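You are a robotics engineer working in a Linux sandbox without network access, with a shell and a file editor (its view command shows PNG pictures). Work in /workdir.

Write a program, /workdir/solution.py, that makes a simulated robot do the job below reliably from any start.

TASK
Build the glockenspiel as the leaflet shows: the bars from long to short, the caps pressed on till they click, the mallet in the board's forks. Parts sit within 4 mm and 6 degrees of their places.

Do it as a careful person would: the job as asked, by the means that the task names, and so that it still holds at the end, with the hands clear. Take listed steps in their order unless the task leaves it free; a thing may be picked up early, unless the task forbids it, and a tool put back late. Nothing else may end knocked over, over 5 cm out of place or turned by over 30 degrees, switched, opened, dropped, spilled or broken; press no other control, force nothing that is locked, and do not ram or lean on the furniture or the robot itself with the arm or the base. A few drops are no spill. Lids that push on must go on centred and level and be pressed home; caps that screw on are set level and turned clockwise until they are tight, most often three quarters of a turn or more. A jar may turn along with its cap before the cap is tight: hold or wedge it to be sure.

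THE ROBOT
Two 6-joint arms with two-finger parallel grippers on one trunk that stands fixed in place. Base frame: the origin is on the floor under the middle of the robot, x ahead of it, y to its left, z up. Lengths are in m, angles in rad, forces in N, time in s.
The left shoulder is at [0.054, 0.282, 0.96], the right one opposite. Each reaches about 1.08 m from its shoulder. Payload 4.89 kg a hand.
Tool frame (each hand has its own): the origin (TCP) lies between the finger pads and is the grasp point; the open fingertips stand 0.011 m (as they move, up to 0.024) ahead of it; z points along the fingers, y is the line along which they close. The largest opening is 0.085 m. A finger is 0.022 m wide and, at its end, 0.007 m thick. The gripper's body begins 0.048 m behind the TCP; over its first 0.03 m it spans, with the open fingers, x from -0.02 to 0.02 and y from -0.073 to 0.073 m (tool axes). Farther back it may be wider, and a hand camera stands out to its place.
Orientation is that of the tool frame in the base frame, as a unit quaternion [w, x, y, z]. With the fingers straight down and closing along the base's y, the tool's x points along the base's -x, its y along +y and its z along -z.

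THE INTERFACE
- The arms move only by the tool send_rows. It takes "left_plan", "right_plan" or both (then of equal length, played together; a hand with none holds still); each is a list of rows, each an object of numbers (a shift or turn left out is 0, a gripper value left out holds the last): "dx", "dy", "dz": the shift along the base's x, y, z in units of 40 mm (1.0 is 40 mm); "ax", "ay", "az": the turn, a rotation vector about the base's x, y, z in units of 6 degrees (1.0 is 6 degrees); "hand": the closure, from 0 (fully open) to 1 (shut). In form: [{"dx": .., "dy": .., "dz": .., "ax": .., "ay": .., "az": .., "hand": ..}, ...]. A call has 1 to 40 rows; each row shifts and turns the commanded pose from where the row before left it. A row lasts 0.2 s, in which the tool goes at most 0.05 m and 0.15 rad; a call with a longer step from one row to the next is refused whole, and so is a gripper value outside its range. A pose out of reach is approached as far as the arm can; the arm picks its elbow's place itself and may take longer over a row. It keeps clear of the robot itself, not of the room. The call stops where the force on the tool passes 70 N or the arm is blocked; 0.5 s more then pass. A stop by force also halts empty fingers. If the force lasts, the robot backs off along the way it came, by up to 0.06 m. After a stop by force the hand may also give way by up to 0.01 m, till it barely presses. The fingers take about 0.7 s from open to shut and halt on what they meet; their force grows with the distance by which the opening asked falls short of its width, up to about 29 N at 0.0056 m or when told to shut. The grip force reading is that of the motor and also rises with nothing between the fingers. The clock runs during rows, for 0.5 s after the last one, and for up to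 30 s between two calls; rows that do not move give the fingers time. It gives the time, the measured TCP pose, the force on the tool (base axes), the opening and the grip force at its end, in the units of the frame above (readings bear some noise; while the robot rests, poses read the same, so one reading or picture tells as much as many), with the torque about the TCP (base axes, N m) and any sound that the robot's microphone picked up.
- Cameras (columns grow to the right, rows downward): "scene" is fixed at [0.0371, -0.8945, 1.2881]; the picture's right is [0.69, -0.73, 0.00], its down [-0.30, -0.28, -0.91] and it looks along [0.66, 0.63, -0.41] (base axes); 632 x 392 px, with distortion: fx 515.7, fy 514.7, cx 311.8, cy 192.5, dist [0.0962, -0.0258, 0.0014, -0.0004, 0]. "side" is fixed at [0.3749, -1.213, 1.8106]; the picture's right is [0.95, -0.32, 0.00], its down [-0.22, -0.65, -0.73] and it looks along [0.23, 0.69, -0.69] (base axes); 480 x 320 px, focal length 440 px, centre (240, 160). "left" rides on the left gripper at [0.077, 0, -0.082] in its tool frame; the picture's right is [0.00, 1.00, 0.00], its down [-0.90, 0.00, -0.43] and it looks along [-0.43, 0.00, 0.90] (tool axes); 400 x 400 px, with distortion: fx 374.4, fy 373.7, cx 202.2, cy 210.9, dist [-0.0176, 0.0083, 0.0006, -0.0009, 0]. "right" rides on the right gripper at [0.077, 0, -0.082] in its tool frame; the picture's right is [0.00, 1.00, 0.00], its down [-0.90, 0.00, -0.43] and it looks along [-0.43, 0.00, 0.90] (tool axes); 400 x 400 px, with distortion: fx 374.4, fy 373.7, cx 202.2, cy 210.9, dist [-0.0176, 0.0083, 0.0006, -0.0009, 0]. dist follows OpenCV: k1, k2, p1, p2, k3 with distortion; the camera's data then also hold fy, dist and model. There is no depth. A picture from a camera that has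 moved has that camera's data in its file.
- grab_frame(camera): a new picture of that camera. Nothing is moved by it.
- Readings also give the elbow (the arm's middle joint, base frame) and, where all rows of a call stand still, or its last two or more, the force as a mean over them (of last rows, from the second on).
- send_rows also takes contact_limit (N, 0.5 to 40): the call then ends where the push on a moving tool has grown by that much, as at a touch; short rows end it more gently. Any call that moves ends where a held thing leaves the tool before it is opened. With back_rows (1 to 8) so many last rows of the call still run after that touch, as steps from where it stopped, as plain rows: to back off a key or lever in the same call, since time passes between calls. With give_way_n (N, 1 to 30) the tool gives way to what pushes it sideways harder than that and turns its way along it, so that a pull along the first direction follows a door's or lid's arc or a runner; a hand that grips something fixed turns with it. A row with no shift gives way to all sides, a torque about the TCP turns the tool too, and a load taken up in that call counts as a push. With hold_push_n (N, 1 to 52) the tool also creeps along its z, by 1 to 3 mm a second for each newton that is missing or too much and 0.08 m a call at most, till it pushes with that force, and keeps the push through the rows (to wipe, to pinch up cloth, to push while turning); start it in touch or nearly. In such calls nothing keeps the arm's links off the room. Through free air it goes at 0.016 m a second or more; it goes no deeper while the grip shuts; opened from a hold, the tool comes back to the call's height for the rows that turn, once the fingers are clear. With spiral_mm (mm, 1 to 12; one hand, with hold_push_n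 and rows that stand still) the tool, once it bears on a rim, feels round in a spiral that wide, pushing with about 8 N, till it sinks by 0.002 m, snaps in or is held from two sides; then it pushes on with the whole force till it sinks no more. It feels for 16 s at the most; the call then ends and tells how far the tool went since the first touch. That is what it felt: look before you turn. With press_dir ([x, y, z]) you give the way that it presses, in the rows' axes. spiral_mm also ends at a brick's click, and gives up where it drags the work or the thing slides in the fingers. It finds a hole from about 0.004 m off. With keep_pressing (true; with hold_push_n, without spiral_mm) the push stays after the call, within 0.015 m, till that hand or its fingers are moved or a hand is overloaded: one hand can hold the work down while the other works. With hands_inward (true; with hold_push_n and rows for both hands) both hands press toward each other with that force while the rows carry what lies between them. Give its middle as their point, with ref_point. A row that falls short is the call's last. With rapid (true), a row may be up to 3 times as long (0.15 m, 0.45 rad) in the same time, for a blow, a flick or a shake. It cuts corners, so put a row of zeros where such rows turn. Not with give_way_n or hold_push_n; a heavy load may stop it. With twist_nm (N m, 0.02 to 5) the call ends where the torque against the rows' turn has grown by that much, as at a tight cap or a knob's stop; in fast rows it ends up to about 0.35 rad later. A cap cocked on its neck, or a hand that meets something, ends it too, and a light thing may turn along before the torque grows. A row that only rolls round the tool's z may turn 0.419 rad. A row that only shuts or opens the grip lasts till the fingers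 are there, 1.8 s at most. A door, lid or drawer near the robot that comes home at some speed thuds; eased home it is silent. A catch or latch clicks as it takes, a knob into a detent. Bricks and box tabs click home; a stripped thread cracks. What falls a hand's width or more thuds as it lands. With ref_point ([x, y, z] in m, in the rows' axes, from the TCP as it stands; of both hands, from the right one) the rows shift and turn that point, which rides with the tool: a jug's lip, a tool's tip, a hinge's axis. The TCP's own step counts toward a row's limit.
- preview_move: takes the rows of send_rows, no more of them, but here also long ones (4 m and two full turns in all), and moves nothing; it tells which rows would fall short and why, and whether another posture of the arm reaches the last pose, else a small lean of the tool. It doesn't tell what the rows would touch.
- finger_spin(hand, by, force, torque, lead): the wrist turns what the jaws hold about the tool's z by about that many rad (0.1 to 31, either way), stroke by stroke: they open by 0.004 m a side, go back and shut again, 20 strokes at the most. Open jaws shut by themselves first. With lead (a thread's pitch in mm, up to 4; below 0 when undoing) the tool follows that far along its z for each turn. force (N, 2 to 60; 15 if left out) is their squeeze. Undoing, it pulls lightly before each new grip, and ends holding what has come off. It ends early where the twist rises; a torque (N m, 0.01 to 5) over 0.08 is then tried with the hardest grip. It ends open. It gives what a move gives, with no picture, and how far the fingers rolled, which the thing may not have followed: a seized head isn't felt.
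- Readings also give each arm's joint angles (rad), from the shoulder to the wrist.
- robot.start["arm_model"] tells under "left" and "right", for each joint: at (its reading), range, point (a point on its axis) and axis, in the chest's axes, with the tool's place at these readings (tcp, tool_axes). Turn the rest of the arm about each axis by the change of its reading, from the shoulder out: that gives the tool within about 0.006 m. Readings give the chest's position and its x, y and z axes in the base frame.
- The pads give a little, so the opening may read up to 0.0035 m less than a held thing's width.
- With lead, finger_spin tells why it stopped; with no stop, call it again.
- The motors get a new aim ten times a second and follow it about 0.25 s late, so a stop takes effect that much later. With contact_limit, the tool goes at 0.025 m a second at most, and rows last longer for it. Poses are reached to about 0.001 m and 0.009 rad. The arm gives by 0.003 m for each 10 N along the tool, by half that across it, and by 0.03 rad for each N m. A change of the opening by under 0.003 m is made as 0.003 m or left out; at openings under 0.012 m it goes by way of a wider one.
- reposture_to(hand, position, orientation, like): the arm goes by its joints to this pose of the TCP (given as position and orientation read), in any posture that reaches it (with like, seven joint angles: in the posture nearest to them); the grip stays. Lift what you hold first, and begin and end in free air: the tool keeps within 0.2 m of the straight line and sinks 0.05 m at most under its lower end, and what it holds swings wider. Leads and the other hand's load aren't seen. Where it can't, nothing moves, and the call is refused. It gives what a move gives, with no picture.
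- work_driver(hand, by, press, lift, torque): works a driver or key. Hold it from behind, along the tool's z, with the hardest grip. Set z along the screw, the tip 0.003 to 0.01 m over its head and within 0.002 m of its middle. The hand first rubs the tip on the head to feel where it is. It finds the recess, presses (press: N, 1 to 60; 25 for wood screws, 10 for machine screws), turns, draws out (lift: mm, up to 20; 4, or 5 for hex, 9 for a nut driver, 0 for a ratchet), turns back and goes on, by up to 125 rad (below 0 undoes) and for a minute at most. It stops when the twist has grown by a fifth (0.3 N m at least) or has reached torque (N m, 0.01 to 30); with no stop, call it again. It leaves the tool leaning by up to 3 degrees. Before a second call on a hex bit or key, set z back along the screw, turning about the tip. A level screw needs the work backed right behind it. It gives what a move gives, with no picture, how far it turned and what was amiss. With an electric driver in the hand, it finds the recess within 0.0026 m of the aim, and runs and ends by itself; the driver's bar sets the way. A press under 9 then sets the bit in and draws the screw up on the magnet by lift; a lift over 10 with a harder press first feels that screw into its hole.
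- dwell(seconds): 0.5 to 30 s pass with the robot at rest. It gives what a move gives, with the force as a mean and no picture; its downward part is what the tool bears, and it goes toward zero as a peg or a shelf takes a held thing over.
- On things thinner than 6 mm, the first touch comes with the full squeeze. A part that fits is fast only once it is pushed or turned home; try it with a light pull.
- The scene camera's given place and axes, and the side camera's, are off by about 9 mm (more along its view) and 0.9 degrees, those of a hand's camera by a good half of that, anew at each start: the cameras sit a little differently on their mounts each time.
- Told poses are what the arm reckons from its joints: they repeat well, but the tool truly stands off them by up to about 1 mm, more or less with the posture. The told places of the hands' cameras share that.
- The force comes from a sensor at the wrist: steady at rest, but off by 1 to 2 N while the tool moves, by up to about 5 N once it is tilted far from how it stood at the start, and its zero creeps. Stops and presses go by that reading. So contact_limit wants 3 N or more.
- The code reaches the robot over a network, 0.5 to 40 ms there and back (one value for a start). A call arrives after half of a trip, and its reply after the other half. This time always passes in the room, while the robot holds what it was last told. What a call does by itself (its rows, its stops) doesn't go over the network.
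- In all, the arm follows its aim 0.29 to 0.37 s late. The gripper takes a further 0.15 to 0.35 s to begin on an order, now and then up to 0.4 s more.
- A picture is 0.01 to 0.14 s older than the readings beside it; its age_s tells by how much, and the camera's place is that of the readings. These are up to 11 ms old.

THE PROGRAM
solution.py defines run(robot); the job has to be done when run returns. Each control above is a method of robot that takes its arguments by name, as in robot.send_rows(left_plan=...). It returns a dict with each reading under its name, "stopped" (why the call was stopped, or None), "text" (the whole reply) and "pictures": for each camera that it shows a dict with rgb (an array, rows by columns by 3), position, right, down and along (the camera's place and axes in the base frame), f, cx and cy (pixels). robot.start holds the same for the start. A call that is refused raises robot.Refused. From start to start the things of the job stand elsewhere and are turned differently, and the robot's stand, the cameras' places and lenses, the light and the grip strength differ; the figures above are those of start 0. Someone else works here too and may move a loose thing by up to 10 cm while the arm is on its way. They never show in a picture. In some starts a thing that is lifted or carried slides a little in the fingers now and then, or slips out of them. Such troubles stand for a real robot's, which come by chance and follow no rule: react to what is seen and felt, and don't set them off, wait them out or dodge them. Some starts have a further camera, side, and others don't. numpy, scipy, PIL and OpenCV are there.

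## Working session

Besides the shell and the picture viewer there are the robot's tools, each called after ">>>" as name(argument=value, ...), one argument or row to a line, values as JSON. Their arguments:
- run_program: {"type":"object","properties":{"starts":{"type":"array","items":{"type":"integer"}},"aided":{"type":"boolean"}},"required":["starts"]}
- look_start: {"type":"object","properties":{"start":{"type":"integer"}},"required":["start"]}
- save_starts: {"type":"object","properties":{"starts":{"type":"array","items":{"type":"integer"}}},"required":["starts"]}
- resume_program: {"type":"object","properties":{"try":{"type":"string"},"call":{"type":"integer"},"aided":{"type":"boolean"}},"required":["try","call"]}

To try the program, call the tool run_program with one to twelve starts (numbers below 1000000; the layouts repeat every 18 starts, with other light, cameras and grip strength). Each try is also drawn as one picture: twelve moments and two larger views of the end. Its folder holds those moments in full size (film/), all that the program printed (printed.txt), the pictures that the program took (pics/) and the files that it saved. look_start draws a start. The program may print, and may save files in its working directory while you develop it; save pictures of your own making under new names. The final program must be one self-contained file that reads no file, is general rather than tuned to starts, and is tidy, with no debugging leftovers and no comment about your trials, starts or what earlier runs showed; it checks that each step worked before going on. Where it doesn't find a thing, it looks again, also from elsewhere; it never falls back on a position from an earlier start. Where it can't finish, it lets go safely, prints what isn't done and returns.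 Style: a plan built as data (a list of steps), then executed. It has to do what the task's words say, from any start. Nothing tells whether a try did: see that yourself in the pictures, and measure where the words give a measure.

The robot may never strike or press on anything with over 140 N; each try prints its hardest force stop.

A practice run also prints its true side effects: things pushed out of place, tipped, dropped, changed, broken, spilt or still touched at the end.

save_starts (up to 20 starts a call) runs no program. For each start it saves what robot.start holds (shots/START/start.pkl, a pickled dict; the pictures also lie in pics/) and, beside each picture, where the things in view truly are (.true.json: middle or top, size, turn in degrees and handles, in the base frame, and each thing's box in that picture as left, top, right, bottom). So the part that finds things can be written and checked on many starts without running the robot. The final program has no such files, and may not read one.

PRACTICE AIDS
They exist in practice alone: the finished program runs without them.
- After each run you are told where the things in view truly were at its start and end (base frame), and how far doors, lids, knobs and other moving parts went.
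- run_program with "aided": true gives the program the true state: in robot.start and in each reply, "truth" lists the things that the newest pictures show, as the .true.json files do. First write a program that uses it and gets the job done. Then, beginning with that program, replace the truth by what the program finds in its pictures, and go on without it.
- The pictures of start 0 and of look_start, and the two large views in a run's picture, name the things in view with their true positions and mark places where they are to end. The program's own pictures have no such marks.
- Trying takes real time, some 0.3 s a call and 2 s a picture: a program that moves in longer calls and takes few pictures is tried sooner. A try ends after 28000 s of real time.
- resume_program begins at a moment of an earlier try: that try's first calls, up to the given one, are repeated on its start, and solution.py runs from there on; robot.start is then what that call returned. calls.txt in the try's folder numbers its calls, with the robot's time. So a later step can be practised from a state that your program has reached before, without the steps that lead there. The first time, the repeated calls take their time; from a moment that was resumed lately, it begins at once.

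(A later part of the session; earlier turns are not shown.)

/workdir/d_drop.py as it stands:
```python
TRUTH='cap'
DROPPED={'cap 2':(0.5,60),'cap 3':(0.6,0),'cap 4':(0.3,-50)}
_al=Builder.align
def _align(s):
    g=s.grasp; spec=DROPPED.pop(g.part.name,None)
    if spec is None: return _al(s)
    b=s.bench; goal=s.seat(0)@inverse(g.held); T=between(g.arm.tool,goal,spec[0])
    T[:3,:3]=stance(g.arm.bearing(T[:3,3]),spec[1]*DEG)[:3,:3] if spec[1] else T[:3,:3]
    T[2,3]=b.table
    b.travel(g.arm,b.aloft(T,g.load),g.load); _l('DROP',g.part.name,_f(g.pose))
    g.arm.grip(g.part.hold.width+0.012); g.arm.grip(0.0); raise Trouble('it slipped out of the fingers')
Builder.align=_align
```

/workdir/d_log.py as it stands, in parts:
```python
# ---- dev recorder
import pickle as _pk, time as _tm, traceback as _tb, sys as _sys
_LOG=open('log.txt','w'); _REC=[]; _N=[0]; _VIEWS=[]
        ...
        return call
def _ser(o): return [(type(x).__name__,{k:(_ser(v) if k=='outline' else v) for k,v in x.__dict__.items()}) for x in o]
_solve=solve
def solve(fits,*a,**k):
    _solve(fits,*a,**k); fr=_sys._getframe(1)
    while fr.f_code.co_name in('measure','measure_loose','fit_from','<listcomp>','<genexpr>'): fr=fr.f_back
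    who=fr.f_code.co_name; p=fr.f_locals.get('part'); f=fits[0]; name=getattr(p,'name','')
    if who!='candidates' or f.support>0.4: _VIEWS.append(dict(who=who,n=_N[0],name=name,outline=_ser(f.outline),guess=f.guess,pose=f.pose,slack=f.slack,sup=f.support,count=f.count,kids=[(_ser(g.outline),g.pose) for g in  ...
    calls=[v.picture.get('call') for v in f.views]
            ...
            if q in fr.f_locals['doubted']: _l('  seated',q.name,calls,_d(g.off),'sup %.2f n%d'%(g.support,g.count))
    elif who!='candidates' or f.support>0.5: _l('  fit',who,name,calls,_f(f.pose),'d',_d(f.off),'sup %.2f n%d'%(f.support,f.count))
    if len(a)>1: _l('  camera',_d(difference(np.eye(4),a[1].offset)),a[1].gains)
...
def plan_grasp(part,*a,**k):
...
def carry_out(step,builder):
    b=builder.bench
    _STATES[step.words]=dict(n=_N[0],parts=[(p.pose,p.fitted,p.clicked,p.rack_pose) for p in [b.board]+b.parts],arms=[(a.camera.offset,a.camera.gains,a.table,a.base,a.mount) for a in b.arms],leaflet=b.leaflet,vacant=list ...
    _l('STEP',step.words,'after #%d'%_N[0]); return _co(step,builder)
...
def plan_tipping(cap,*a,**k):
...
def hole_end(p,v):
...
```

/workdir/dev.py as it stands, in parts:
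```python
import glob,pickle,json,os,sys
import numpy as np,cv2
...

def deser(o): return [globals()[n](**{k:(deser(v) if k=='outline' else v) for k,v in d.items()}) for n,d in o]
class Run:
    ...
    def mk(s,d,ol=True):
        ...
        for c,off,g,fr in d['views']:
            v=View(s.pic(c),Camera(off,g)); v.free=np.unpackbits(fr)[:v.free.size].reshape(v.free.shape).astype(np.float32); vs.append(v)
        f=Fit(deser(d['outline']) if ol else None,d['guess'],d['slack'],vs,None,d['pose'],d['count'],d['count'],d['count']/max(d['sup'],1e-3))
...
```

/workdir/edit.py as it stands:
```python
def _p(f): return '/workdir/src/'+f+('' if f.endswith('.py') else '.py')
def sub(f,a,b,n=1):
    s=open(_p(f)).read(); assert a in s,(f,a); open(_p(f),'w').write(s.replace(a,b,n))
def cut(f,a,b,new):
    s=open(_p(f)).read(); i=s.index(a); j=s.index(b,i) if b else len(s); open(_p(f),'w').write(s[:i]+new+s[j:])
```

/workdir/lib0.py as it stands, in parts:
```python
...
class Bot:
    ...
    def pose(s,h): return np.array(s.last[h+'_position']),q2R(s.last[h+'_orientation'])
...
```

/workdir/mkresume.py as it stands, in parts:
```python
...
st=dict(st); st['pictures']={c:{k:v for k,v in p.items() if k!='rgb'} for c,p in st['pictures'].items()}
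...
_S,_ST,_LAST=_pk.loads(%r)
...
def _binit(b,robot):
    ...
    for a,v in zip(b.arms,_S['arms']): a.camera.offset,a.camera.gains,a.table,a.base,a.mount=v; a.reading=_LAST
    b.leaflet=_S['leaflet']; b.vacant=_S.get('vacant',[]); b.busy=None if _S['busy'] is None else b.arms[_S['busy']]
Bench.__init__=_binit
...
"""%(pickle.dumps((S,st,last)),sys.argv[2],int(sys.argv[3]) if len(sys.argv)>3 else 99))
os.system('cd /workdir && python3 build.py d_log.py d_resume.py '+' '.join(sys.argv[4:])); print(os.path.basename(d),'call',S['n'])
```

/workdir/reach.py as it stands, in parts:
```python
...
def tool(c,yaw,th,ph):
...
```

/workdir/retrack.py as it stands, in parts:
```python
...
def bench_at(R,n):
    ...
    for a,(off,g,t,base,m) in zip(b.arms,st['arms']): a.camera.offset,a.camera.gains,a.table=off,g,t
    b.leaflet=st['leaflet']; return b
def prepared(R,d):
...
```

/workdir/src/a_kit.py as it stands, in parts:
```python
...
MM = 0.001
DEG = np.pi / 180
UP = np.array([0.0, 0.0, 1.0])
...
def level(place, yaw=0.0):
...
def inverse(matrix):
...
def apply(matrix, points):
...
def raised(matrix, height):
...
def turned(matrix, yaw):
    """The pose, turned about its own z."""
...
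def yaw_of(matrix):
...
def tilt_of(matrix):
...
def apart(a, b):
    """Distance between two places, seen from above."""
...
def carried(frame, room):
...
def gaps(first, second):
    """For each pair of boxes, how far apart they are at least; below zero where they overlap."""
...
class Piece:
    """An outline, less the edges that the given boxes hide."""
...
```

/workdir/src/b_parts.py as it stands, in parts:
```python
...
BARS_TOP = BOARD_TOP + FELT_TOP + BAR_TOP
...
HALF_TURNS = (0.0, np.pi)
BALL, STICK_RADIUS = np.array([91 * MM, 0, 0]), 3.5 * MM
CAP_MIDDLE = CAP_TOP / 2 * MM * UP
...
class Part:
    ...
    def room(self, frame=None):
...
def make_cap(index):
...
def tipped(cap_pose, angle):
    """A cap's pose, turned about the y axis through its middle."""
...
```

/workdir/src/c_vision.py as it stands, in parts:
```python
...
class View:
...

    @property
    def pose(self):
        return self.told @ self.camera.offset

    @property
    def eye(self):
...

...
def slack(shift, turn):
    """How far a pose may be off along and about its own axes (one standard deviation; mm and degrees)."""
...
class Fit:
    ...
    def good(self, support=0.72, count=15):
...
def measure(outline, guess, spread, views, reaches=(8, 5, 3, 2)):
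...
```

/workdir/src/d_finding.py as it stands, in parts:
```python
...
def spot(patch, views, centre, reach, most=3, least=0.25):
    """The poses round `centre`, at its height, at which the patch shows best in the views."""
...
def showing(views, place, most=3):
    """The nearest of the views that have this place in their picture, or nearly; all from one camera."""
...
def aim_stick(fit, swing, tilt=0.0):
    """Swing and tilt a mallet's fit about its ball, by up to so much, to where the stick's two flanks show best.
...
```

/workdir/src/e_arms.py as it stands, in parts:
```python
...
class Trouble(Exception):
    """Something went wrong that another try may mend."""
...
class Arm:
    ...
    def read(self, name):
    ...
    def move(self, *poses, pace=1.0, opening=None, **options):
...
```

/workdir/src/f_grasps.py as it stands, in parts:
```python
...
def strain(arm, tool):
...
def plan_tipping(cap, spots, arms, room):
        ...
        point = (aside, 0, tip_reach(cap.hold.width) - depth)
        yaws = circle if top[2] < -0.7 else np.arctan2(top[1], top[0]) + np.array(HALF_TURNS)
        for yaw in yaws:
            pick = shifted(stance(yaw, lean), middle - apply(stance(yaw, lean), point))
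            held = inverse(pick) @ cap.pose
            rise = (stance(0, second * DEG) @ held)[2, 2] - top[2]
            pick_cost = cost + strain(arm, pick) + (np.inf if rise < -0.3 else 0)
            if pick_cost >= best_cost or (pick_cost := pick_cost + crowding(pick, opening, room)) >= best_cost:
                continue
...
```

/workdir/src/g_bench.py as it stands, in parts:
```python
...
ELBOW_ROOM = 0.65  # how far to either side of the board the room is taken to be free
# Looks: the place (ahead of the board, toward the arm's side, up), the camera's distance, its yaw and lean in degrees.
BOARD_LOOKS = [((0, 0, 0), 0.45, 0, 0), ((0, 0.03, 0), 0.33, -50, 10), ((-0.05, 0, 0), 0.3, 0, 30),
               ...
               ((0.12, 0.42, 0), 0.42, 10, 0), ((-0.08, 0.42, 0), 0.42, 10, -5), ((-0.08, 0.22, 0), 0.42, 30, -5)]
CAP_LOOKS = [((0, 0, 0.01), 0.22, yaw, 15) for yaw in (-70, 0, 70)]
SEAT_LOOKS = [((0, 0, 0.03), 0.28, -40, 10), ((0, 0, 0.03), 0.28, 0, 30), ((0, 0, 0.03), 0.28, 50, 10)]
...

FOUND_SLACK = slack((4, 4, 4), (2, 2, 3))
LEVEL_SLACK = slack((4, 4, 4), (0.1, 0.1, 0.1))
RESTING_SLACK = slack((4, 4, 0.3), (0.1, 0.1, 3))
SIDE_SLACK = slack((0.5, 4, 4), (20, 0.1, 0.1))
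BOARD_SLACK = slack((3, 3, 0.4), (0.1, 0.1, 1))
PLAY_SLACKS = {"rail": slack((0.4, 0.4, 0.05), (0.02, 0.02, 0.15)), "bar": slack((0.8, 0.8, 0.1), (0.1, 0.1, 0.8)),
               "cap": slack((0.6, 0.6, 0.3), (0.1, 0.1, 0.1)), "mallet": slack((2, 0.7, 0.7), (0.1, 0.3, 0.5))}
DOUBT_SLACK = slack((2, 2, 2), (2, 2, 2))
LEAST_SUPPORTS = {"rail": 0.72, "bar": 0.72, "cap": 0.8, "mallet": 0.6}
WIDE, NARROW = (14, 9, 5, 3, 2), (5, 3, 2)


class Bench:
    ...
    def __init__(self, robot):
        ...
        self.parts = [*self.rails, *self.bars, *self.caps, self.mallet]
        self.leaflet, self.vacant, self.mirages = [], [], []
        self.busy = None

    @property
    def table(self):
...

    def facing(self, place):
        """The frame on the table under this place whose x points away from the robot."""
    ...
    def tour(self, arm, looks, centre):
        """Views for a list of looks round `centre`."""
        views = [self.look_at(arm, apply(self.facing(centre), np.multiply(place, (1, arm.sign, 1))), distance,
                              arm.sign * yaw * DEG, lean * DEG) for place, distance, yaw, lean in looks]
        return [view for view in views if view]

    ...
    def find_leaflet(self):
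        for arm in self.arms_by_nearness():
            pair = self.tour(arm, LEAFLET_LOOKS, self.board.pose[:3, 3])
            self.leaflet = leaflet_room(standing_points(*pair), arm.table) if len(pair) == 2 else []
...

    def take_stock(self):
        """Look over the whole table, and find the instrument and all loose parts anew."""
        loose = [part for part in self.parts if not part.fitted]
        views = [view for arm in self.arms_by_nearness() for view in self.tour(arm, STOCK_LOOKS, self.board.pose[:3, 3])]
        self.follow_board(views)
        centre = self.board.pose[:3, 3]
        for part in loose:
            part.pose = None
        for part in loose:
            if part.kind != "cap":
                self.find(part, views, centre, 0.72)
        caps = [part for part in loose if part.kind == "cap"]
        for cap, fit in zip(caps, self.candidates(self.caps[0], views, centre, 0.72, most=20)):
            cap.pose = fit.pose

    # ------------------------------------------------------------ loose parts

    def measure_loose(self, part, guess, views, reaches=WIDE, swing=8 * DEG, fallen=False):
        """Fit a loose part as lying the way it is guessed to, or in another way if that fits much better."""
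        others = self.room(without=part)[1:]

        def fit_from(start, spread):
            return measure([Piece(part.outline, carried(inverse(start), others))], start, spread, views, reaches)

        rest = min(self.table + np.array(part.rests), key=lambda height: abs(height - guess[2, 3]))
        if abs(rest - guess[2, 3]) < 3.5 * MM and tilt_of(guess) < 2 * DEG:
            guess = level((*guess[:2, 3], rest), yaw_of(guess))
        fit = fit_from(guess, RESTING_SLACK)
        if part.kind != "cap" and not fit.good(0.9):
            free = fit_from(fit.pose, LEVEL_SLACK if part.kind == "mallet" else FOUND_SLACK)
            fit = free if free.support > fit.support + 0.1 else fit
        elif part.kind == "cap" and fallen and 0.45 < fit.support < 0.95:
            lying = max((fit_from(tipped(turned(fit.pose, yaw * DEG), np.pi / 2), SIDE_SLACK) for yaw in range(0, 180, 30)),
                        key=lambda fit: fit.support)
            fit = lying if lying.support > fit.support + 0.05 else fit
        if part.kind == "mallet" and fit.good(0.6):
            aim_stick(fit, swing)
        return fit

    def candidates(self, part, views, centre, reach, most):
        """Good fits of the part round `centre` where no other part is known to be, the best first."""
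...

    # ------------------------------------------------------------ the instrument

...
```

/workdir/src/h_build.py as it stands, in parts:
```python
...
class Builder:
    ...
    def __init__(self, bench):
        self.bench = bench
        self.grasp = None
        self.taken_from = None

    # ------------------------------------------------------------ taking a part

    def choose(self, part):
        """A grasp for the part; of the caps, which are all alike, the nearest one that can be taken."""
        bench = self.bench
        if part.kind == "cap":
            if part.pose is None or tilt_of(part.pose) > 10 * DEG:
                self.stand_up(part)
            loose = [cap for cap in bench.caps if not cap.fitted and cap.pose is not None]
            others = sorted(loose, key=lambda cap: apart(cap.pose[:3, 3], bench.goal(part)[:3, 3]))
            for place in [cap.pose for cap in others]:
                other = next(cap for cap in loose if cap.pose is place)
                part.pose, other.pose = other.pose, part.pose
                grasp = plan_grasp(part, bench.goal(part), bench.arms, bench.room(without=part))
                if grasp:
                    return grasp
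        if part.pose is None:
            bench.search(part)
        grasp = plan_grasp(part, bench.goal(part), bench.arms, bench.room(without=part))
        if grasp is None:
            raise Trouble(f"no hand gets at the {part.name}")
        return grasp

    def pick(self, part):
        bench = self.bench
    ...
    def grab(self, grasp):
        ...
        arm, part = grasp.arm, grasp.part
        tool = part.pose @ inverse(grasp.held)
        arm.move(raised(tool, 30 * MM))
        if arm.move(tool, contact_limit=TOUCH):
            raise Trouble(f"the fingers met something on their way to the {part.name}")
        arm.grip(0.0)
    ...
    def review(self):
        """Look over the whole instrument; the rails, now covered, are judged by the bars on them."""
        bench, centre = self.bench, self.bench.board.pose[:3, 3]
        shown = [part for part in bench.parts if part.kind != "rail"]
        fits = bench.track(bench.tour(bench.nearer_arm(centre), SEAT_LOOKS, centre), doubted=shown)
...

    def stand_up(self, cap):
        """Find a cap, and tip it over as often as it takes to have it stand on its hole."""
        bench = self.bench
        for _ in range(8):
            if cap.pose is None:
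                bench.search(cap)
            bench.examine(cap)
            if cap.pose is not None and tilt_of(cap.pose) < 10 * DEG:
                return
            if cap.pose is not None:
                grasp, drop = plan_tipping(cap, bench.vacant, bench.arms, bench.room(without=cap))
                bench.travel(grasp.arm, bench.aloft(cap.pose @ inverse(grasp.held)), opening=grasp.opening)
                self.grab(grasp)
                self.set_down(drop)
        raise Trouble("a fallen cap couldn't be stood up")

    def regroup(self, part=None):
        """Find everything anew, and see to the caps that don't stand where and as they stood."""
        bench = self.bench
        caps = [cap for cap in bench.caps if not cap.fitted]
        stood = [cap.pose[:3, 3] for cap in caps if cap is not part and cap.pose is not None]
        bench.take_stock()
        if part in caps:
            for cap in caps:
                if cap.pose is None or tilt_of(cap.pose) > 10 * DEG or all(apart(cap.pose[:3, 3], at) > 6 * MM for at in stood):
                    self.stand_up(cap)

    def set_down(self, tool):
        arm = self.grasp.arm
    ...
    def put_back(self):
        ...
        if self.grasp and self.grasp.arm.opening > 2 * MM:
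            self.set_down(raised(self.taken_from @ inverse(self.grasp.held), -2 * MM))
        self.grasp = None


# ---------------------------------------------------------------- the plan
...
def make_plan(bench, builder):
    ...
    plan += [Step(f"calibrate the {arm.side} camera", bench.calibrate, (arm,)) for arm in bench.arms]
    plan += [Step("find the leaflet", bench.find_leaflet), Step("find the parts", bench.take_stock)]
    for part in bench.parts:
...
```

```bash
cd /workdir; python3 - <<'E'
from edit import *
sub('g_bench','CAP_LOOKS = [((0, 0, 0.01), 0.22, yaw, 15) for yaw in (-70, 0, 70)]','CAP_LOOKS = [((0, 0, 0), 0.19, yaw, 15) for yaw in (-70, 0, 70)]')
sub('g_bench','''        views = [self.look_at(arm, apply(self.facing(centre), np.multiply(place, (1, arm.sign, 1))), distance,
                              arm.sign * yaw * DEG, lean * DEG) for place, distance, yaw, lean in looks]
''','''        frame = raised(self.facing(centre), centre[2] - self.table)
        views = [self.look_at(arm, apply(frame, (ahead, arm.sign * aside, 0)), distance, arm.sign * yaw * DEG, lean * DEG)
                 for ahead, aside, distance, yaw, lean in looks]
''')
cut('g_bench','# Looks: the place','FOUND_SLACK =','''# A look: its aim (ahead of a place, and toward the arm's side), the camera's distance, its yaw and lean in degrees.
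BOARD_LOOKS = [(0, 0, 0.45, 0, 0), (0, 0.03, 0.33, -50, 10), (-0.05, 0, 0.3, 0, 30), (0, 0, 0.33, 70, 10),
               (-0.14, 0, 0.33, 25, -15)]
STOCK_LOOKS = [(-0.14, 0.03, 0.38, 25, -15), (0.03, 0.03, 0.42, 0, 0), (0.1, 0.22, 0.42, 0, 0),
               (0.12, 0.42, 0.42, 10, 0), (-0.08, 0.42, 0.42, 10, -5), (-0.08, 0.22, 0.42, 30, -5)]
CAP_LOOKS = [(0, 0, 0.19, yaw, 15) for yaw in (-70, 0, 70)]
SEAT_LOOKS = [(0, 0, 0.28, -40, 10), (0, 0, 0.28, 0, 30), (0, 0, 0.28, 50, 10)]
LEAFLET_LOOKS = [(0.27, 0, 0.6, 5, 30), (0.27, 0, 0.6, 22, 30)]

''')
sub('g_bench','pair = self.tour(arm, LEAFLET_LOOKS, self.board.pose[:3, 3])','pair = self.tour(arm, LEAFLET_LOOKS, self.board.pose[:3, 3] + 0.1 * UP)')
sub('h_build','''        bench, centre = self.bench, self.bench.board.pose[:3, 3]
''','''        bench, centre = self.bench, self.bench.board.pose[:3, 3] + BARS_TOP * MM * UP
''')
sub('g_bench','''SIDE_SLACK = slack((0.5, 4, 4), (20, 0.1, 0.1))
''','''SIDE_SLACK = slack((0.5, 4, 4), (20, 0.1, 0.1))
ASKEW_SLACK = slack((4, 4, 4), (15, 15, 0.1))
''')
sub('g_bench','''LEAST_SUPPORTS = {"rail": 0.72, "bar": 0.72, "cap": 0.8, "mallet": 0.6}
''','''LEAST_SUPPORTS = {"rail": 0.72, "bar": 0.72, "cap": 0.8, "mallet": 0.6}
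# How a cap may lie: how far it is tipped and toward where (degrees), its slack, and a bonus for the usual ways.
CAP_LIES = [(0, [0], RESTING_SLACK, 0.1), (90, range(0, 180, 30), SIDE_SLACK, 0.07), (45, range(0, 360, 45), ASKEW_SLACK, 0)]
''')
sub('g_bench','''        self.leaflet, self.vacant, self.mirages = [], [], []
        self.busy = None
''','''        self.leaflet = []
        self.stands = []  # places where a cap is known to stand on its hole
        self.mirages = []  # places where something only looked like a cap
        self.vacant = []  # places on the table that a part was taken from
        self.busy = None  # the arm that is out over the table
''')
cut('g_bench','    def take_stock(self):','    # ------------------------------------------------------------ the instrument','''    def take_stock(self):
        """Look over the whole table, and find the instrument and all loose parts anew."""
        loose = [part for part in self.parts if not part.fitted]
        views = [view for arm in self.arms_by_nearness() for view in self.tour(arm, STOCK_LOOKS, self.board.pose[:3, 3])]
        self.follow_board(views)
        centre, self.mirages = self.board.pose[:3, 3], []
        for part in loose:
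            part.pose = None
        for part in loose:
            if part.kind != "cap":
                self.find(part, views, centre, 0.72)
        caps = [part for part in loose if part.kind == "cap"]
        for cap, fit in zip(caps, self.candidates(caps[0], views, centre, 0.72, most=20) if caps else []):
            cap.pose = fit.pose

    def find_parts(self):
        self.take_stock()
        self.stands = [cap.pose[:3, 3] for cap in self.caps if cap.pose is not None]
        for part in self.parts:
            if part.pose is None:
                self.search(part)

    # ------------------------------------------------------------ loose parts

    def fit_among_others(self, part, guess, spread, views, reaches):
        return measure([Piece(part.outline, carried(inverse(guess), self.room(without=part)[1:]))], guess, spread, views, reaches)

    def measure_loose(self, part, guess, views, reaches=WIDE, swing=8 * DEG):
        """Fit a loose part as lying the way it is guessed to, or higher or tilted if that fits much better."""
        rest = min(self.table + np.array(part.rests), key=lambda height: abs(height - guess[2, 3]))
        if abs(rest - guess[2, 3]) < 3.5 * MM and tilt_of(guess) < 2 * DEG:
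            guess = level((*guess[:2, 3], rest), yaw_of(guess))
        fit = self.fit_among_others(part, guess, RESTING_SLACK, views, reaches)
        if part.kind != "cap" and not fit.good(0.9):
            free = self.fit_among_others(part, fit.pose, LEVEL_SLACK if part.kind == "mallet" else FOUND_SLACK, views, reaches)
            fit = free if free.support > fit.support + 0.1 else fit
        if part.kind == "mallet" and fit.good(0.6):
            aim_stick(fit, swing)
        return fit

    def may_be_cap(self, cap, guess):
        """Whether something bears a cap at this pose, and the place isn't that of another cap or of a mirage."""
        bearers = [self.room()[0]] + [box for part in self.built if part.kind != "cap" for box in part.room()]
        known = [other.pose[:3, 3] for other in self.caps if other is not cap and other.pose is not None]
        return (gaps(cap.room(raised(guess, -3 * MM)), bearers).min() < 0
                and all(apart(guess[:3, 3], place) > 10 * MM for place in known + self.mirages))

    def candidates(self, part, views, centre, reach, most=8, least=None):
        """Good fits of the part round `centre` where no other part is known to be, the best first."""
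        fits = []
        for rest in part.rests:
            for guess in spot(part.patch, views, np.r_[centre[:2], self.table + rest], reach, most):
                near = showing(views, guess[:3, 3])
                if near and part.kind == "mallet":
                    fits.append(self.measure_loose(part, guess @ pose(-BALL), near, swing=np.pi))
                elif near and part.kind != "cap":
                    fits.append(self.measure_loose(part, guess, near))
                elif near and self.may_be_cap(part, guess):
                    fits.append(self.measure_loose(part, guess, near, NARROW))
            if part.kind != "cap" and any(fit.good(0.9, 60) for fit in fits):
                break
        taken = [box for other in [self.board] + self.parts if other is not part and other.pose is not None for box in other.room()]
        for fit in sorted(fits, key=lambda fit: -fit.support * min(1, fit.count / 40) - 0.1 * (fit.slack is RESTING_SLACK)):
            if fit.good(least or LEAST_SUPPORTS[part.kind], 10 if least else 15) and gaps(part.room(fit.pose), taken).min() > -3 * MM:
                taken += part.room(fit.pose)
                yield fit

    def find(self, part, views, centre, reach, least=None):
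        fit = next(self.candidates(part, views, centre, reach, least=least), None)
        part.pose = fit.pose if fit else None
        if fit and abs(fit.pose[2, 3] - self.table - part.rests[0]) < 3 * MM:
            part.rack_pose = fit.pose
        return fit is not None

    def confirm(self, part, view):
        """Measure a loose part in a close view; tells whether it lies where it was thought to."""
        was = part.pose
        fit = self.measure_loose(part, was, [view])
        if fit.good(0.65):
            part.pose = fit.pose
            return True
        if not self.find(part, [view], was[:3, 3], 0.2):
            self.search(part, was[:3, 3])
        return False

    def stands_upright(self, cap):
        return cap.pose is not None and any(apart(cap.pose[:3, 3], place) < 6 * MM for place in self.stands)

    def examine(self, cap):
        """See from close by how a cap lies; tells whether it is there at all."""
        middle = apply(cap.pose, CAP_MIDDLE)
        views = self.tour(self.nearer_arm(middle), CAP_LOOKS, middle)
        rest = min(self.table + np.array(cap.rests), key=lambda height: abs(height + CAP_MIDDLE[2] - middle[2]))
        tries = [(self.fit_among_others(cap, tipped(turned(guess, yaw * DEG), tip * DEG), spread, views, (8, *NARROW)), bonus)
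                 for guess in spot(cap.patch, views, np.r_[middle[:2], rest], 25 * MM, most=2) if self.may_be_cap(cap, guess)
                 for tip, yaws, spread, bonus in CAP_LIES for yaw in yaws]
        fit, _ = max(tries, key=lambda tried: tried[0].support + tried[1], default=(None, 0))
        cap.pose = hole_end(fit.pose, views) if fit and fit.good(0.62, 25) else None
        if cap.pose is None:
            self.mirages.append(middle)
        elif tilt_of(cap.pose) < 10 * DEG:
            self.stands.append(cap.pose[:3, 3])
        return cap.pose is not None

    def search(self, part, near=None):
        """Look for a part from ever new places, first round `near`, then all over the table."""
        frame = self.facing(self.board.pose[:3, 3])
        places = [apply(frame, (ahead, aside, 0)) for ahead in (-0.14, 0.1) for aside in (-0.4, -0.2, 0, 0.2, 0.4)]
        if near is not None:
            places = [np.r_[near[:2], self.table]] + sorted(places, key=lambda place: apart(place, near))
        for (yaw, lean), place in product(((0, -10), (50, 0)), places):
            arm = self.nearer_arm(place)
            view = self.look_at(arm, place, 0.34, arm.sign * yaw * DEG, lean * DEG)
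            while view and self.find(part, [view], place, 0.25, least=0.5 if part.kind == "cap" else None):
                if part.kind != "cap" or self.examine(part):
                    return
        raise Trouble(f"the {part.name} is nowhere to be seen")

''')
cut('h_build','    def choose(self, part):','    def pick(self, part):','''    def choose(self, part):
        """A grasp for the part; of the caps, which are all alike, for the nearest upright one that can be taken."""
        bench, goal = self.bench, self.bench.goal(part)
        if part.kind != "cap":
            if part.pose is None:
                bench.search(part, self.left_at)
            places = [part.pose]
        else:
            if not any(bench.stands_upright(cap) for cap in bench.loose_caps):
                self.stand_up(part)
            places = [cap.pose for cap in bench.loose_caps if bench.stands_upright(cap)]
        for place in sorted(places, key=lambda place: apart(place[:3, 3], goal[:3, 3])):
            other = next(other for other in bench.parts if other.pose is place)
            part.pose, other.pose = place, part.pose if other is not part else place
            grasp = plan_grasp(part, goal, bench.arms, bench.room(without=part))
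            if grasp:
                return grasp
        raise Trouble(f"no hand gets at the {part.name}")

''')
sub('h_build','''            part.pose, other.pose = place, part.pose if other is not part else place
''','''            other.pose, part.pose = part.pose, place
''')
sub('g_bench','''    def facing(self, place):''','''    @property
    def loose_caps(self):
        return [cap for cap in self.caps if not cap.fitted]

    def facing(self, place):''')
sub('g_bench','''        caps = [part for part in loose if part.kind == "cap"]
        for cap, fit in zip(caps, self.candidates(caps[0], views, centre, 0.72, most=20) if caps else []):
''','''        for cap, fit in zip(self.loose_caps, self.candidates(make_cap(0), views, centre, 0.72, most=20)):
''')
sub('h_build','''        self.taken_from = None

''','''        self.taken_from = None  # the pose that the last part had when it was taken
        self.left_at = None  # the place where it left the hand

''')
sub('h_build','''        tool = part.pose @ inverse(grasp.held)
        arm.move(raised(tool, 30 * MM))
''','''        tool = part.pose @ inverse(grasp.held)
        self.bench.stands = [place for place in self.bench.stands if apart(place, part.pose[:3, 3]) > 6 * MM]
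        arm.move(raised(tool, 30 * MM))
''')
sub('h_build','''        self.grasp = None
        arm.move(raised(arm.tool, 50 * MM), pace=0.4)
''','''        self.grasp, self.left_at = None, arm.tool[:3, 3]
        arm.move(raised(arm.tool, 50 * MM), pace=0.4)
''')
cut('h_build','    def stand_up(self, cap):','    def set_down(self, tool):','''    def stand_up(self, cap):
        """Find a cap, and tip it over as often as it takes to have it stand on its hole."""
        bench = self.bench
        for _ in range(6):
            if cap.pose is None or not bench.examine(cap):
                bench.search(cap, self.left_at)
            if bench.stands_upright(cap):
                return
            grasp, drop = plan_tipping(cap, bench.vacant, bench.arms, bench.room(without=cap))
            bench.travel(grasp.arm, bench.aloft(cap.pose @ inverse(grasp.held)), opening=grasp.opening)
            self.grab(grasp)
            self.set_down(drop)
        raise Trouble("a fallen cap couldn't be stood up")

    def regroup(self, part=None):
        """Find everything anew, and see to the caps that don't stand where they stood."""
        self.bench.take_stock()
        for cap in self.bench.loose_caps:
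            if part in self.bench.caps and not self.bench.stands_upright(cap):
                try:
                    self.stand_up(cap)
                except Trouble as trouble:
                    print(f"Leaving a cap for later: {trouble}.")
                    self.put_back()

''')
sub('h_build','''            self.set_down(raised(self.taken_from @ inverse(self.grasp.held), -2 * MM))
        self.grasp = None
''','''            self.set_down(raised(self.taken_from @ inverse(self.grasp.held), -2 * MM))
        elif self.grasp:
            self.grasp, self.left_at = None, self.grasp.arm.tool[:3, 3]
''')
sub('h_build','Step("find the parts", bench.take_stock)','Step("find the parts", bench.find_parts)')
sub('f_grasps','''        yaws = circle if top[2] < -0.7 else np.arctan2(top[1], top[0]) + np.array(HALF_TURNS)
        for yaw in yaws:
''','''        along = np.arctan2(top[1], top[0])
        for yaw in along + (circle if top[2] < -0.9 or first == second else np.array(HALF_TURNS)):
''')
sub('f_grasps','''            pick_cost = cost + strain(arm, pick) + (np.inf if rise < -0.3 else 0)
''','''            askew = abs(np.sin(2 * (yaw - along))) * np.hypot(*top[:2])
            pick_cost = cost + 100 * askew + strain(arm, pick) + (np.inf if rise < -0.3 else 0)
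''')
s=open('d_log.py').read()
s=s.replace("'measure_loose','fit_from',","'measure_loose','fit_among_others',").replace("vacant=list(b.vacant),","vacant=list(b.vacant),stands=list(b.stands),")
s=s.replace("if who!='candidates' or f.support>0.4:","if who not in('candidates','examine') or f.support>0.55:").replace("elif who!='candidates' or f.support>0.5:","elif who not in('candidates','examine') or f.support>0.55:")
s=s.replace("p=fr.f_locals.get('part');","p=fr.f_locals.get('part') or fr.f_locals.get('cap');")
s=s.replace("def _ser(o): return [(type(x).__name__,{k:(_ser(v) if k=='outline' else v) for k,v in x.__dict__.items()}) for x in o]","def _ser(o): return [(type(x).__name__,{k:(_ser(v) if k=='outline' else _pack(v) if k=='hiders' else v) for k,v in x.__dict__.items()}) for x in o]\ndef _pack(h): return (np.float32([a for a,b in h]),np.float32([b for a,b in h]))")
s=s.replace("np.packbits(v.free>0.5)","_zl.compress(np.packbits(v.free>0.5).tobytes())").replace("import pickle as _pk,","import zlib as _zl, pickle as _pk,")
open('d_log.py','w').write(s)
s=open('dev.py').read()
s=s.replace("np.unpackbits(fr)","np.unpackbits(np.frombuffer(zlib.decompress(fr),np.uint8))").replace("import glob,","import zlib,glob,").replace("deser(v) if k=='outline' else v","deser(v) if k=='outline' else list(zip(*v)) if k=='hiders' else v")
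open('dev.py','w').write(s)
s=open('mkresume.py').read()
s=s.replace("b.vacant=_S.get('vacant',[]);","b.vacant=_S.get('vacant',[]); b.stands=_S.get('stands',[c.pose[:3,3] for c in b.loose_caps if c.pose is not None]);")
open('mkresume.py','w').write(s)
s=open('retrack.py').read()
s=s.replace("b.leaflet=st['leaflet'];","b.leaflet=st['leaflet']; b.vacant=st['vacant']; b.stands=st['stands'];")
open('retrack.py','w').write(s)
E
sed -i "s/^DROPPED=.*/DROPPED={'cap 2':(0.2,75),'cap 3':(0.6,0),'cap 4':(0.2,-50),'cap 5':(0.3,45)}/" d_drop.py
python3 mkresume.py 020_start8 "fit the cap 2" 8 d_drop.py; python3 -c "import solution"
```

```text
020_start8 call 389
```

>>> resume_program(
  try="020_start8",
  call=389,
  aided=true,
)

```text
start 8: the program ran to its end; ended at 2057 s after 913 calls; force stops 0; side effects: none; picture: runs/022_start8/film.png
truly, at the start (base frame, m): glockenspiel board middle [0.837, 0.064, 0.735], turned -88.0 degrees; red felted rail middle [0.796, -0.376, 0.739], turned -1.0 degrees; green felted rail middle [0.821, -0.261, 0.736], turned -4.0 degrees; red bar middle [0.706, 0.38, 0.734], turned -89.0 degrees; orange bar middle [0.918, 0.352, 0.734], turned -91.0 degrees; yellow bar middle [0.709, 0.271, 0.734], turned -89.0 degrees; green bar middle [0.92, 0.462, 0.734], turned -91.0 degrees; teal bar middle [0.916, 0.297, 0.734], turned -91.0 degrees; blue bar middle [0.705, 0.435, 0.734], turned -89.0 degrees; purple bar middle [0.919, 0.407, 0.734], turned -91.0 degrees; pink bar middle [0.708, 0.326, 0.734], turned -89.0 degrees; mallet middle [0.648, 0.04, 0.741], turned -84.0 degrees; pin cap middle [0.874, -0.174, 0.726], turned -97.0 degrees; pin cap middle [0.713, -0.17, 0.726], turned -50.0 degrees; pin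 cap middle [0.758, -0.171, 0.726], turned 31.0 degrees; pin cap middle [0.703, -0.135, 0.726], turned 85.0 degrees
truly, at the end (base frame, m): glockenspiel board middle [0.837, 0.065, 0.735], turned -88.0 degrees; red felted rail middle [0.893, 0.067, 0.748], turned 88.0 degrees; green felted rail middle [0.817, 0.064, 0.745], turned 95.0 degrees; red bar middle [0.853, 0.178, 0.753], turned -89.0 degrees; orange bar middle [0.853, 0.146, 0.753], turned -88.0 degrees; yellow bar middle [0.854, 0.115, 0.753], turned -88.0 degrees; green bar middle [0.855, 0.082, 0.753], turned -88.0 degrees; teal bar middle [0.856, 0.05, 0.753], turned -88.0 degrees; blue bar middle [0.856, 0.016, 0.753], turned -88.0 degrees; purple bar middle [0.857, -0.015, 0.753], turned -88.0 degrees; pink bar middle [0.858, -0.046, 0.753], turned -88.0 degrees; mallet middle [0.648, 0.04, 0.741], turned -84.0 degrees; pin cap middle [0.864, -0.078, 0.735], turned -45.0 degrees; pin cap middle [0.812, -0.076, 0.737], turned 178.0 degrees; pin cap middle [0.709, 0.144, 0.727], turned -114.0 degrees; pin cap middle [0.896, 0.147, 0.763], turned 44.0 degrees
Trying to fit the cap 2: it slipped out of the fingers.
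Trying to fit the cap 3: it slipped out of the fingers.
Leaving a cap for later: no hand gets at a fallen cap.
Trying to fit the cap 3: it slipped out of the fingers.
Leaving a cap for later: no hand gets at a fallen cap.
Leaving a cap for later: no hand gets at a fallen cap.
Trying to fit the cap 3: it slipped out of the fingers.
Leaving a cap for later: no hand gets at a fallen cap.
Leaving a cap for later: no hand gets at a fallen cap.
Leaving a cap for later: no hand gets at a fallen cap.
Trying to fit the cap 4: the right arm didn't get through (it fell short).
Leaving a cap for later: no hand gets at a fallen cap.
Leaving a cap for later: no hand gets at a fallen cap.
Trying to fit the cap 5: it slipped out of the fingers.
Leaving a cap for later: no hand gets at a fallen cap.
Leaving a cap for later: no hand gets at a fallen cap.
```

```bash
cd /workdir; grep -n "STEP\|TROUBLE\|DROP\|hollow\|hole_end\|tipping\|^real" runs/022_start8/log.txt | sed 's/np.float64//g; s/\(\.[0-9][0-9][0-9]\)[0-9]*/\1/g' | cut -c1-230 | head -80
```

```text
1:STEP fit the cap 2 after #0
15:DROP cap 2 (893.0 -121.2 851.8|y-32.4 t45.5)
18:TROUBLE #11 it slipped out of the fingers
78:hollow ((-0.008), (1.704)) ((0.0), 1e-09)
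79:hole_end (863.3 -77.3 729.0|y0.1 t0.0) [-0.  0.  1.]
114:STEP press cap 2 home after #63
119:STEP fit the cap 3 after #67
134:DROP cap 3 (837.0 0.3 780.3|y-56.1 t0.1)
137:TROUBLE #78 it slipped out of the fingers
212:hollow ((0.571), (0.478)) ((0.0), 1e-09)
213:hole_end (863.5 225.9 724.9|y-135.2 t119.0) [-0.62 -0.62 -0.48]
214:TROUBLE #120 no hand gets at a fallen cap
228:TROUBLE #128 it slipped out of the fingers
291:hollow ((0.654), (0.331)) ((0.0), 1e-09)
292:hole_end (816.2 -75.0 741.7|y-137.2 t133.6) [-0.72 -0.03 -0.69]
293:TROUBLE #161 no hand gets at a fallen cap
382:hollow ((-0.402), (0.450)) ((0.0), 1e-09)
383:hole_end (857.3 225.0 718.0|y-44.6 t50.7) [ 0.5  -0.59  0.63]
384:TROUBLE #208 no hand gets at a fallen cap
397:TROUBLE #215 it slipped out of the fingers
456:hollow ((0.938), (0.357)) ((0.0), 1e-09)
457:hole_end (771.8 -249.5 726.7|y38.4 t90.0) [0.6 0.8 0. ]
458:tipping (771.8 -249.5 726.7|y38.4 t90.0) [0.6 0.8 0. ] right pick (782.0 -235.8 747.3|y53.3 t145.0) drop (712.2 -153.9 744.1|y120.0 t125.0) -> (701.9 -136.0 727.0|y120.0 t0.0) 0.1s
491:hollow ((0.714), (0.355)) ((0.0), 1e-09)
492:hole_end (816.2 -75.1 741.7|y-180.0 t133.7) [-0.72  0.02 -0.69]
493:TROUBLE #270 no hand gets at a fallen cap
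619:hollow ((0.270), (1.637)) ((0.0), 1e-09)
620:hole_end (863.4 219.7 716.4|y135.4 t38.6) [-0.48  0.39  0.78]
621:TROUBLE #355 no hand gets at a fallen cap
838:hollow ((0.200), (1.253)) ((0.0), 1e-09)
839:hole_end (719.3 463.5 715.8|y-134.4 t45.1) [-0.23 -0.67  0.71]
840:TROUBLE #513 no hand gets at a fallen cap
870:STEP press cap 3 home after #529
876:STEP fit the cap 4 after #534
892:TROUBLE #544 the right arm didn't get through (it fell short)
961:hollow ((-0.059), (0.547)) ((0.0), 1e-09)
962:hole_end (1094.5 -268.4 719.9|y-0.0 t0.0) [-0.  0.  1.]
981:hollow ((-0.008), (1.704)) ((0.0), 1e-09)
982:hole_end (702.5 -134.7 719.6|y-0.0 t0.0) [-0. -0.  1.]
1049:hollow ((0.789), (0.344)) ((0.0), 1e-09)
1050:hole_end (816.4 -75.2 741.9|y-180.0 t132.4) [-0.74  0.02 -0.67]
1051:TROUBLE #631 no hand gets at a fallen cap
1128:hollow ((-0.357), (0.431)) ((0.0), 1e-09)
1129:hole_end (857.6 224.5 717.7|y-45.0 t48.9) [ 0.53 -0.54  0.66]
1130:TROUBLE #686 no hand gets at a fallen cap
1159:STEP press cap 4 home after #701
1164:STEP fit the cap 5 after #705
1180:DROP cap 5 (1036.4 -172.9 784.3|y14.0 t6.3)
1183:TROUBLE #717 it slipped out of the fingers
1240:hollow ((-0.015), (0.932)) ((0.0), 1e-09)
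1241:hole_end (1049.4 -106.7 720.1|y-0.0 t0.0) [-0.  0.  1.]
1283:hollow ((0.824), (0.291)) ((0.0), 1e-09)
1284:hole_end (816.7 -75.2 741.3|y-136.6 t130.7) [-0.76 -0.01 -0.65]
1285:TROUBLE #771 no hand gets at a fallen cap
1454:hollow ((0.066), (1.503)) ((0.0), 1e-09)
1455:hole_end (678.8 462.1 716.2|y-133.7 t36.0) [-0.26 -0.53  0.81]
1456:TROUBLE #887 no hand gets at a fallen cap
1488:STEP press cap 5 home after #905
1494:STEP clear the hands after #910
1498:real 998 cpu 116
```

```bash
cd /workdir; L=runs/022_start8/log.txt; f(){ sed -n "$1p" $L | grep -v "truth" | grep -v "fit candidates" | cut -c1-175; echo; }; f 215,228; f 385,397; f 457,493 | grep -v "look_at\|travel" ; f 876,892
```

```text
plan cap 3 NONE (863.1 -77.3 729.3|y0.0 t0.0)
plan cap 3 (712.4 -169.8 719.9|y0.0 t0.0) left lean 5 cant -0 x -1 open 29 turns 330 15 0.1s
   #121 travel l n13  t734 [ 711.4 -169.2  805.1] F [0.4, 0.7, 0.4] w29.6   
  fit confirm cap 3 [122] (711.8 -171.3 718.6|y-30.0 t0.0) d (0.22 -1.57 -0.00|0.00 -0.00 -0.02) sup 1.00 n26
   #123 grab l n1  t735 [ 710.2 -170.1  776.4] F [-0.2, 0.0, 0.4] w29.6   
   #124 grab l n1 {'contact_limit': 5.0} t736 [ 711.1 -170.7  746. ] F [-0.4, -0.2, 0.3] w29.6   
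   #125 grab l n1  t738 [ 711.1 -170.7  745.9] F [-0.2, -0.1, 0.7] w12.7   
  fit see_held cap 3 [126] (711.9 -171.7 718.6|y-30.0 t0.1) d (0.27 -0.31 0.00|0.07 0.04 0.00) sup 0.67 n6
  fit see_held cap 3 [126] (708.7 -169.5 718.6|y-30.0 t0.1) d (-3.57 -0.05 -0.04|-0.00 -0.09 -0.00) sup 0.56 n5
   #127 travel l n4  t739 [ 710.7 -170.8  807.8] F [-0.5, -0.1, -0.5] w12.7   
   #128 travel l n17  t741 [803.2 -27.4 820.5] F [0.0, 0.2, 0.0] w0.0 the held thing left the tool;   
TROUBLE #128 it slipped out of the fingers

plan cap 3 NONE (863.1 -77.2 729.3|y-0.0 t0.0)
plan cap 3 (729.2 -211.8 719.8|y-0.0 t0.0) left lean 10 cant -0 x -2 open 29 turns 330 30 0.1s
   #209 travel l n13  t876 [ 727.3 -211.5  805. ] F [0.0, 0.1, 0.2] w29.6   
  fit confirm cap 3 [210] (728.6 -213.1 718.6|y-30.0 t0.0) d (0.16 -1.45 -0.00|0.00 -0.00 0.01) sup 1.00 n26
   #211 grab l n1  t877 [ 726.6 -212.1  778. ] F [0.3, 0.1, 0.1] w29.6   
   #212 grab l n1 {'contact_limit': 5.0} t879 [ 726.6 -211.5  746.4] F [-0.1, -0.1, 0.4] w29.3   
   #213 grab l n1  t880 [ 726.7 -211.5  746.5] F [-0.5, 0.4, 0.7] w12.7   
  fit see_held cap 3 [214] (728.3 -213.7 718.6|y-30.0 t0.1) d (-0.01 -0.62 0.01|0.13 0.00 -0.00) sup 0.78 n7
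  fit see_held cap 3 [214] (728.3 -213.7 718.6|y-30.0 t0.1) d (-0.02 -0.61 0.01|0.13 0.00 -0.00) sup 0.78 n7
   #215 travel l n4  t882 [ 726.5 -211.4  809.4] F [-0.2, 0.1, 0.1] w0.0 the held thing left the tool;   
TROUBLE #215 it slipped out of the fingers

hole_end (771.8 -249.5 726.7|y38.4 t90.0) [0.6 0.8 0. ]
tipping (771.8 -249.5 726.7|y38.4 t90.0) [0.6 0.8 0. ] right pick (782.0 -235.8 747.3|y53.3 t145.0) drop (712.2 -153.9 744.1|y120.0 t125.0) -> (701.9 -136.0 727.0|y120.0 t0.0)
   #248 grab r n1  t929 [ 781.9 -236.1  777.4] F [-0.1, 0.0, 0.8] w28.9   
   #249 grab r n1 {'contact_limit': 5.0} t931 [ 782.1 -235.8  747.4] F [0.7, -0.1, 1.3] w28.9   
   #250 grab r n1  t933 [ 782.  -235.8  747.4] F [0.7, 0.0, 1.4] w12.3   
   #253 set_down r n1 {'contact_limit': 5.0} t942 [ 712.2 -154.3  743.5] F [-0.8, -2.3, -0.2] w12.3   
   #254 release r n1  t943 [ 712.2 -154.3  743.6] F [-0.6, -2.3, -0.3] w20.0   
   #255 release r n4  t944 [ 712.5 -154.5  793. ] F [-1.4, -1.8, -0.6] w20.0   
  fit examine cap 6 [266, 268, 270] (806.8 -74.9 732.8|y0.0 t46.3) d (-0.98 0.09 1.16|1.26 1.28 -0.00) sup 0.88 n66
  fit examine cap 6 [266, 268, 270] (806.9 -75.2 732.7|y42.5 t45.7) d (-0.07 2.93 1.92|29.31 -7.38 -0.11) sup 0.86 n67
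  fit examine cap 6 [266, 268, 270] (814.3 -69.6 732.1|y-136.0 t54.5) d (-1.55 -1.62 -0.29|-8.16 9.04 0.05) sup 0.64 n45
  fit examine cap 6 [266, 268, 270] (811.9 -71.6 732.7|y-90.5 t41.8) d (-0.17 0.58 1.90|9.61 -4.11 -0.01) sup 0.59 n47
  fit examine cap 6 [266, 268, 270] (806.9 -74.7 732.7|y-42.9 t45.6) d (-0.05 -2.95 1.95|-28.30 -7.01 -0.07) sup 0.82 n63
hollow (np.float64(0.7149043063100136), np.float64(0.3558369837034196)) (np.float64(0.0), 1e-09)
hole_end (816.2 -75.1 741.7|y-180.0 t133.7) [-0.72  0.02 -0.69]
TROUBLE #270 no hand gets at a fallen cap

STEP fit the cap 4 after #534
plan cap 4 NONE (863.2 -77.2 729.3|y0.0 t0.0)
plan cap 4 (1095.8 -268.2 719.9|y-0.0 t0.0) right lean 40 cant -0 x -8 open 29 turns 15 150 0.3s
   #535 travel l n1  t1432 [893.6 116.9 804. ] F [-0.7, 0.3, 0.5] w0.0   
   #536 travel l n19  t1437 [ 434.2  488.7 1130.9] F [-0.2, 0.2, 0.8] w85.2   
   #537 travel r n21  t1442 [1090.1 -270.9  806.3] F [-0.4, 1.6, 0.5] w28.9   
  fit confirm cap 4 [538] (1095.5 -268.2 719.8|y15.0 t0.0) d (-0.26 0.04 0.00|-0.00 -0.00 0.01) sup 1.00 n26
   #539 grab r n1  t1443 [1087.8 -270.1  779.2] F [0.6, 0.9, 0.1] w28.9   
   #540 grab r n1 {'contact_limit': 5.0} t1445 [1088.2 -270.2  747.9] F [-1.3, 0.3, 0.3] w28.9   
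   #541 grab r n1  t1446 [1088.2 -270.3  747.9] F [-1.0, 0.6, 0.1] w12.7   
  fit see_held cap 4 [542] (1096.4 -267.8 720.0|y15.0 t0.3) d (0.91 0.21 0.11|-0.08 -0.26 -0.00) sup 1.00 n11
  fit see_held cap 4 [542] (1096.3 -267.8 720.0|y15.0 t0.4) d (0.89 0.24 0.13|-0.08 -0.35 -0.00) sup 0.95 n11
   #543 travel r n4  t1448 [1089.  -270.5  809.4] F [0.1, 0.8, -0.5] w12.7   
   #544 travel r n21  t1450 [ 929.6 -258.   807. ] F [0.5, 0.1, 0.4] w12.7  {'right hand out of reach, approached as far as the arm can': 'row 11 (row 11: joint 3 at its end (
TROUBLE #544 the right arm didn't get through (it fell short)
```

```bash
cd /workdir; L=runs/022_start8/log.txt; grep "fit examine" $L | sed 's/.*\[\([0-9]*\).*\] (\([^|]*\)|y[^ ]* t\([0-9.]*\)).*sup \(.*\)/\1 \2 \3 \4/' | sort -k1,1n -k6,6r | awk '{ if (c[$1]++<2) print}'; grep "truth" $L | sed 's/.*truth [0-9]* //' | sort | uniq -c | sort -rn | head
```

```text
38 863.5 -78.2 728.7 5.9 0.96 n50
38 863.1 -77.4 728.4 2.4 0.94 n56
116 855.4 217.9 718.6 61.0 0.64 n33
116 864.1 223.2 717.8 53.9 0.61 n35
157 806.8 -75.4 732.7 46.4 0.80 n61
157 806.7 -74.9 732.9 46.9 0.76 n58
174 705.9 147.3 718.3 50.1 0.56 n46
180 771.4 216.3 717.6 56.9 0.60 n36
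204 857.3 225.0 718.0 50.7 0.63 n37
204 858.0 217.3 716.0 41.9 0.56 n34
242 771.8 -249.5 726.7 90.0 1.00 n78
242 771.9 -249.6 726.6 90.0 1.00 n77
266 806.8 -74.9 732.8 46.3 0.88 n66
266 806.9 -75.2 732.7 45.7 0.86 n67
313 699.7 152.5 717.5 52.6 0.55 n45
351 863.4 219.7 716.4 38.6 0.67 n34
427 1005.3 37.0 725.0 90.0 0.61 n44
495 892.0 284.8 718.2 49.7 0.59 n34
495 889.6 293.9 719.7 58.0 0.56 n28
509 719.3 463.5 715.8 45.1 0.67 n39
509 718.3 464.5 715.4 51.4 0.63 n34
578 1093.9 -268.0 720.0 5.6 1.00 n52
578 1094.5 -268.4 719.9 0.0 1.00 n52
583 702.4 -134.5 719.3 1.9 1.00 n78
583 702.5 -134.7 719.6 0.0 1.00 n78
627 806.8 -74.9 733.1 47.6 0.83 n63
627 806.8 -75.2 733.1 47.5 0.82 n64
682 857.6 224.5 717.7 48.9 0.64 n34
682 860.4 218.9 716.3 34.7 0.63 n37
745 1049.1 -106.8 720.2 1.9 1.00 n78
745 1049.4 -106.7 720.1 0.0 1.00 n78
767 806.9 -75.3 732.8 49.3 0.83 n64
767 806.8 -75.0 732.9 49.3 0.82 n63
791 864.4 222.9 718.6 52.5 0.60 n28
791 857.7 226.2 718.0 54.0 0.56 n32
833 763.7 215.4 717.4 27.0 0.58 n36
847 1005.7 33.4 724.9 90.0 0.58 n43
847 1005.2 33.4 724.9 90.0 0.57 n41
855 704.0 152.8 716.3 32.9 0.58 n45
855 725.9 168.0 717.8 44.3 0.55 n29
883 678.8 462.1 716.2 36.0 0.63 n36
883 677.9 462.9 716.2 40.2 0.55 n24
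    184 [('pin cap', [0.812, -0.075, 0.737], 131), ('pin cap', [0.709, 0.144, 0.727], 90)]
     89 [('pin cap', [0.812, -0.076, 0.737], 128), ('pin cap', [0.709, 0.144, 0.727], 90)]
     69 [('pin cap', [0.812, -0.076, 0.737], 130), ('pin cap', [0.709, 0.144, 0.727], 90)]
     24 []
     22 [('pin cap', [0.709, 0.144, 0.727], 90)]
      1 [('pin cap', [0.812, -0.076, 0.737], 129), ('pin cap', [0.709, 0.144, 0.727], 90)]
```

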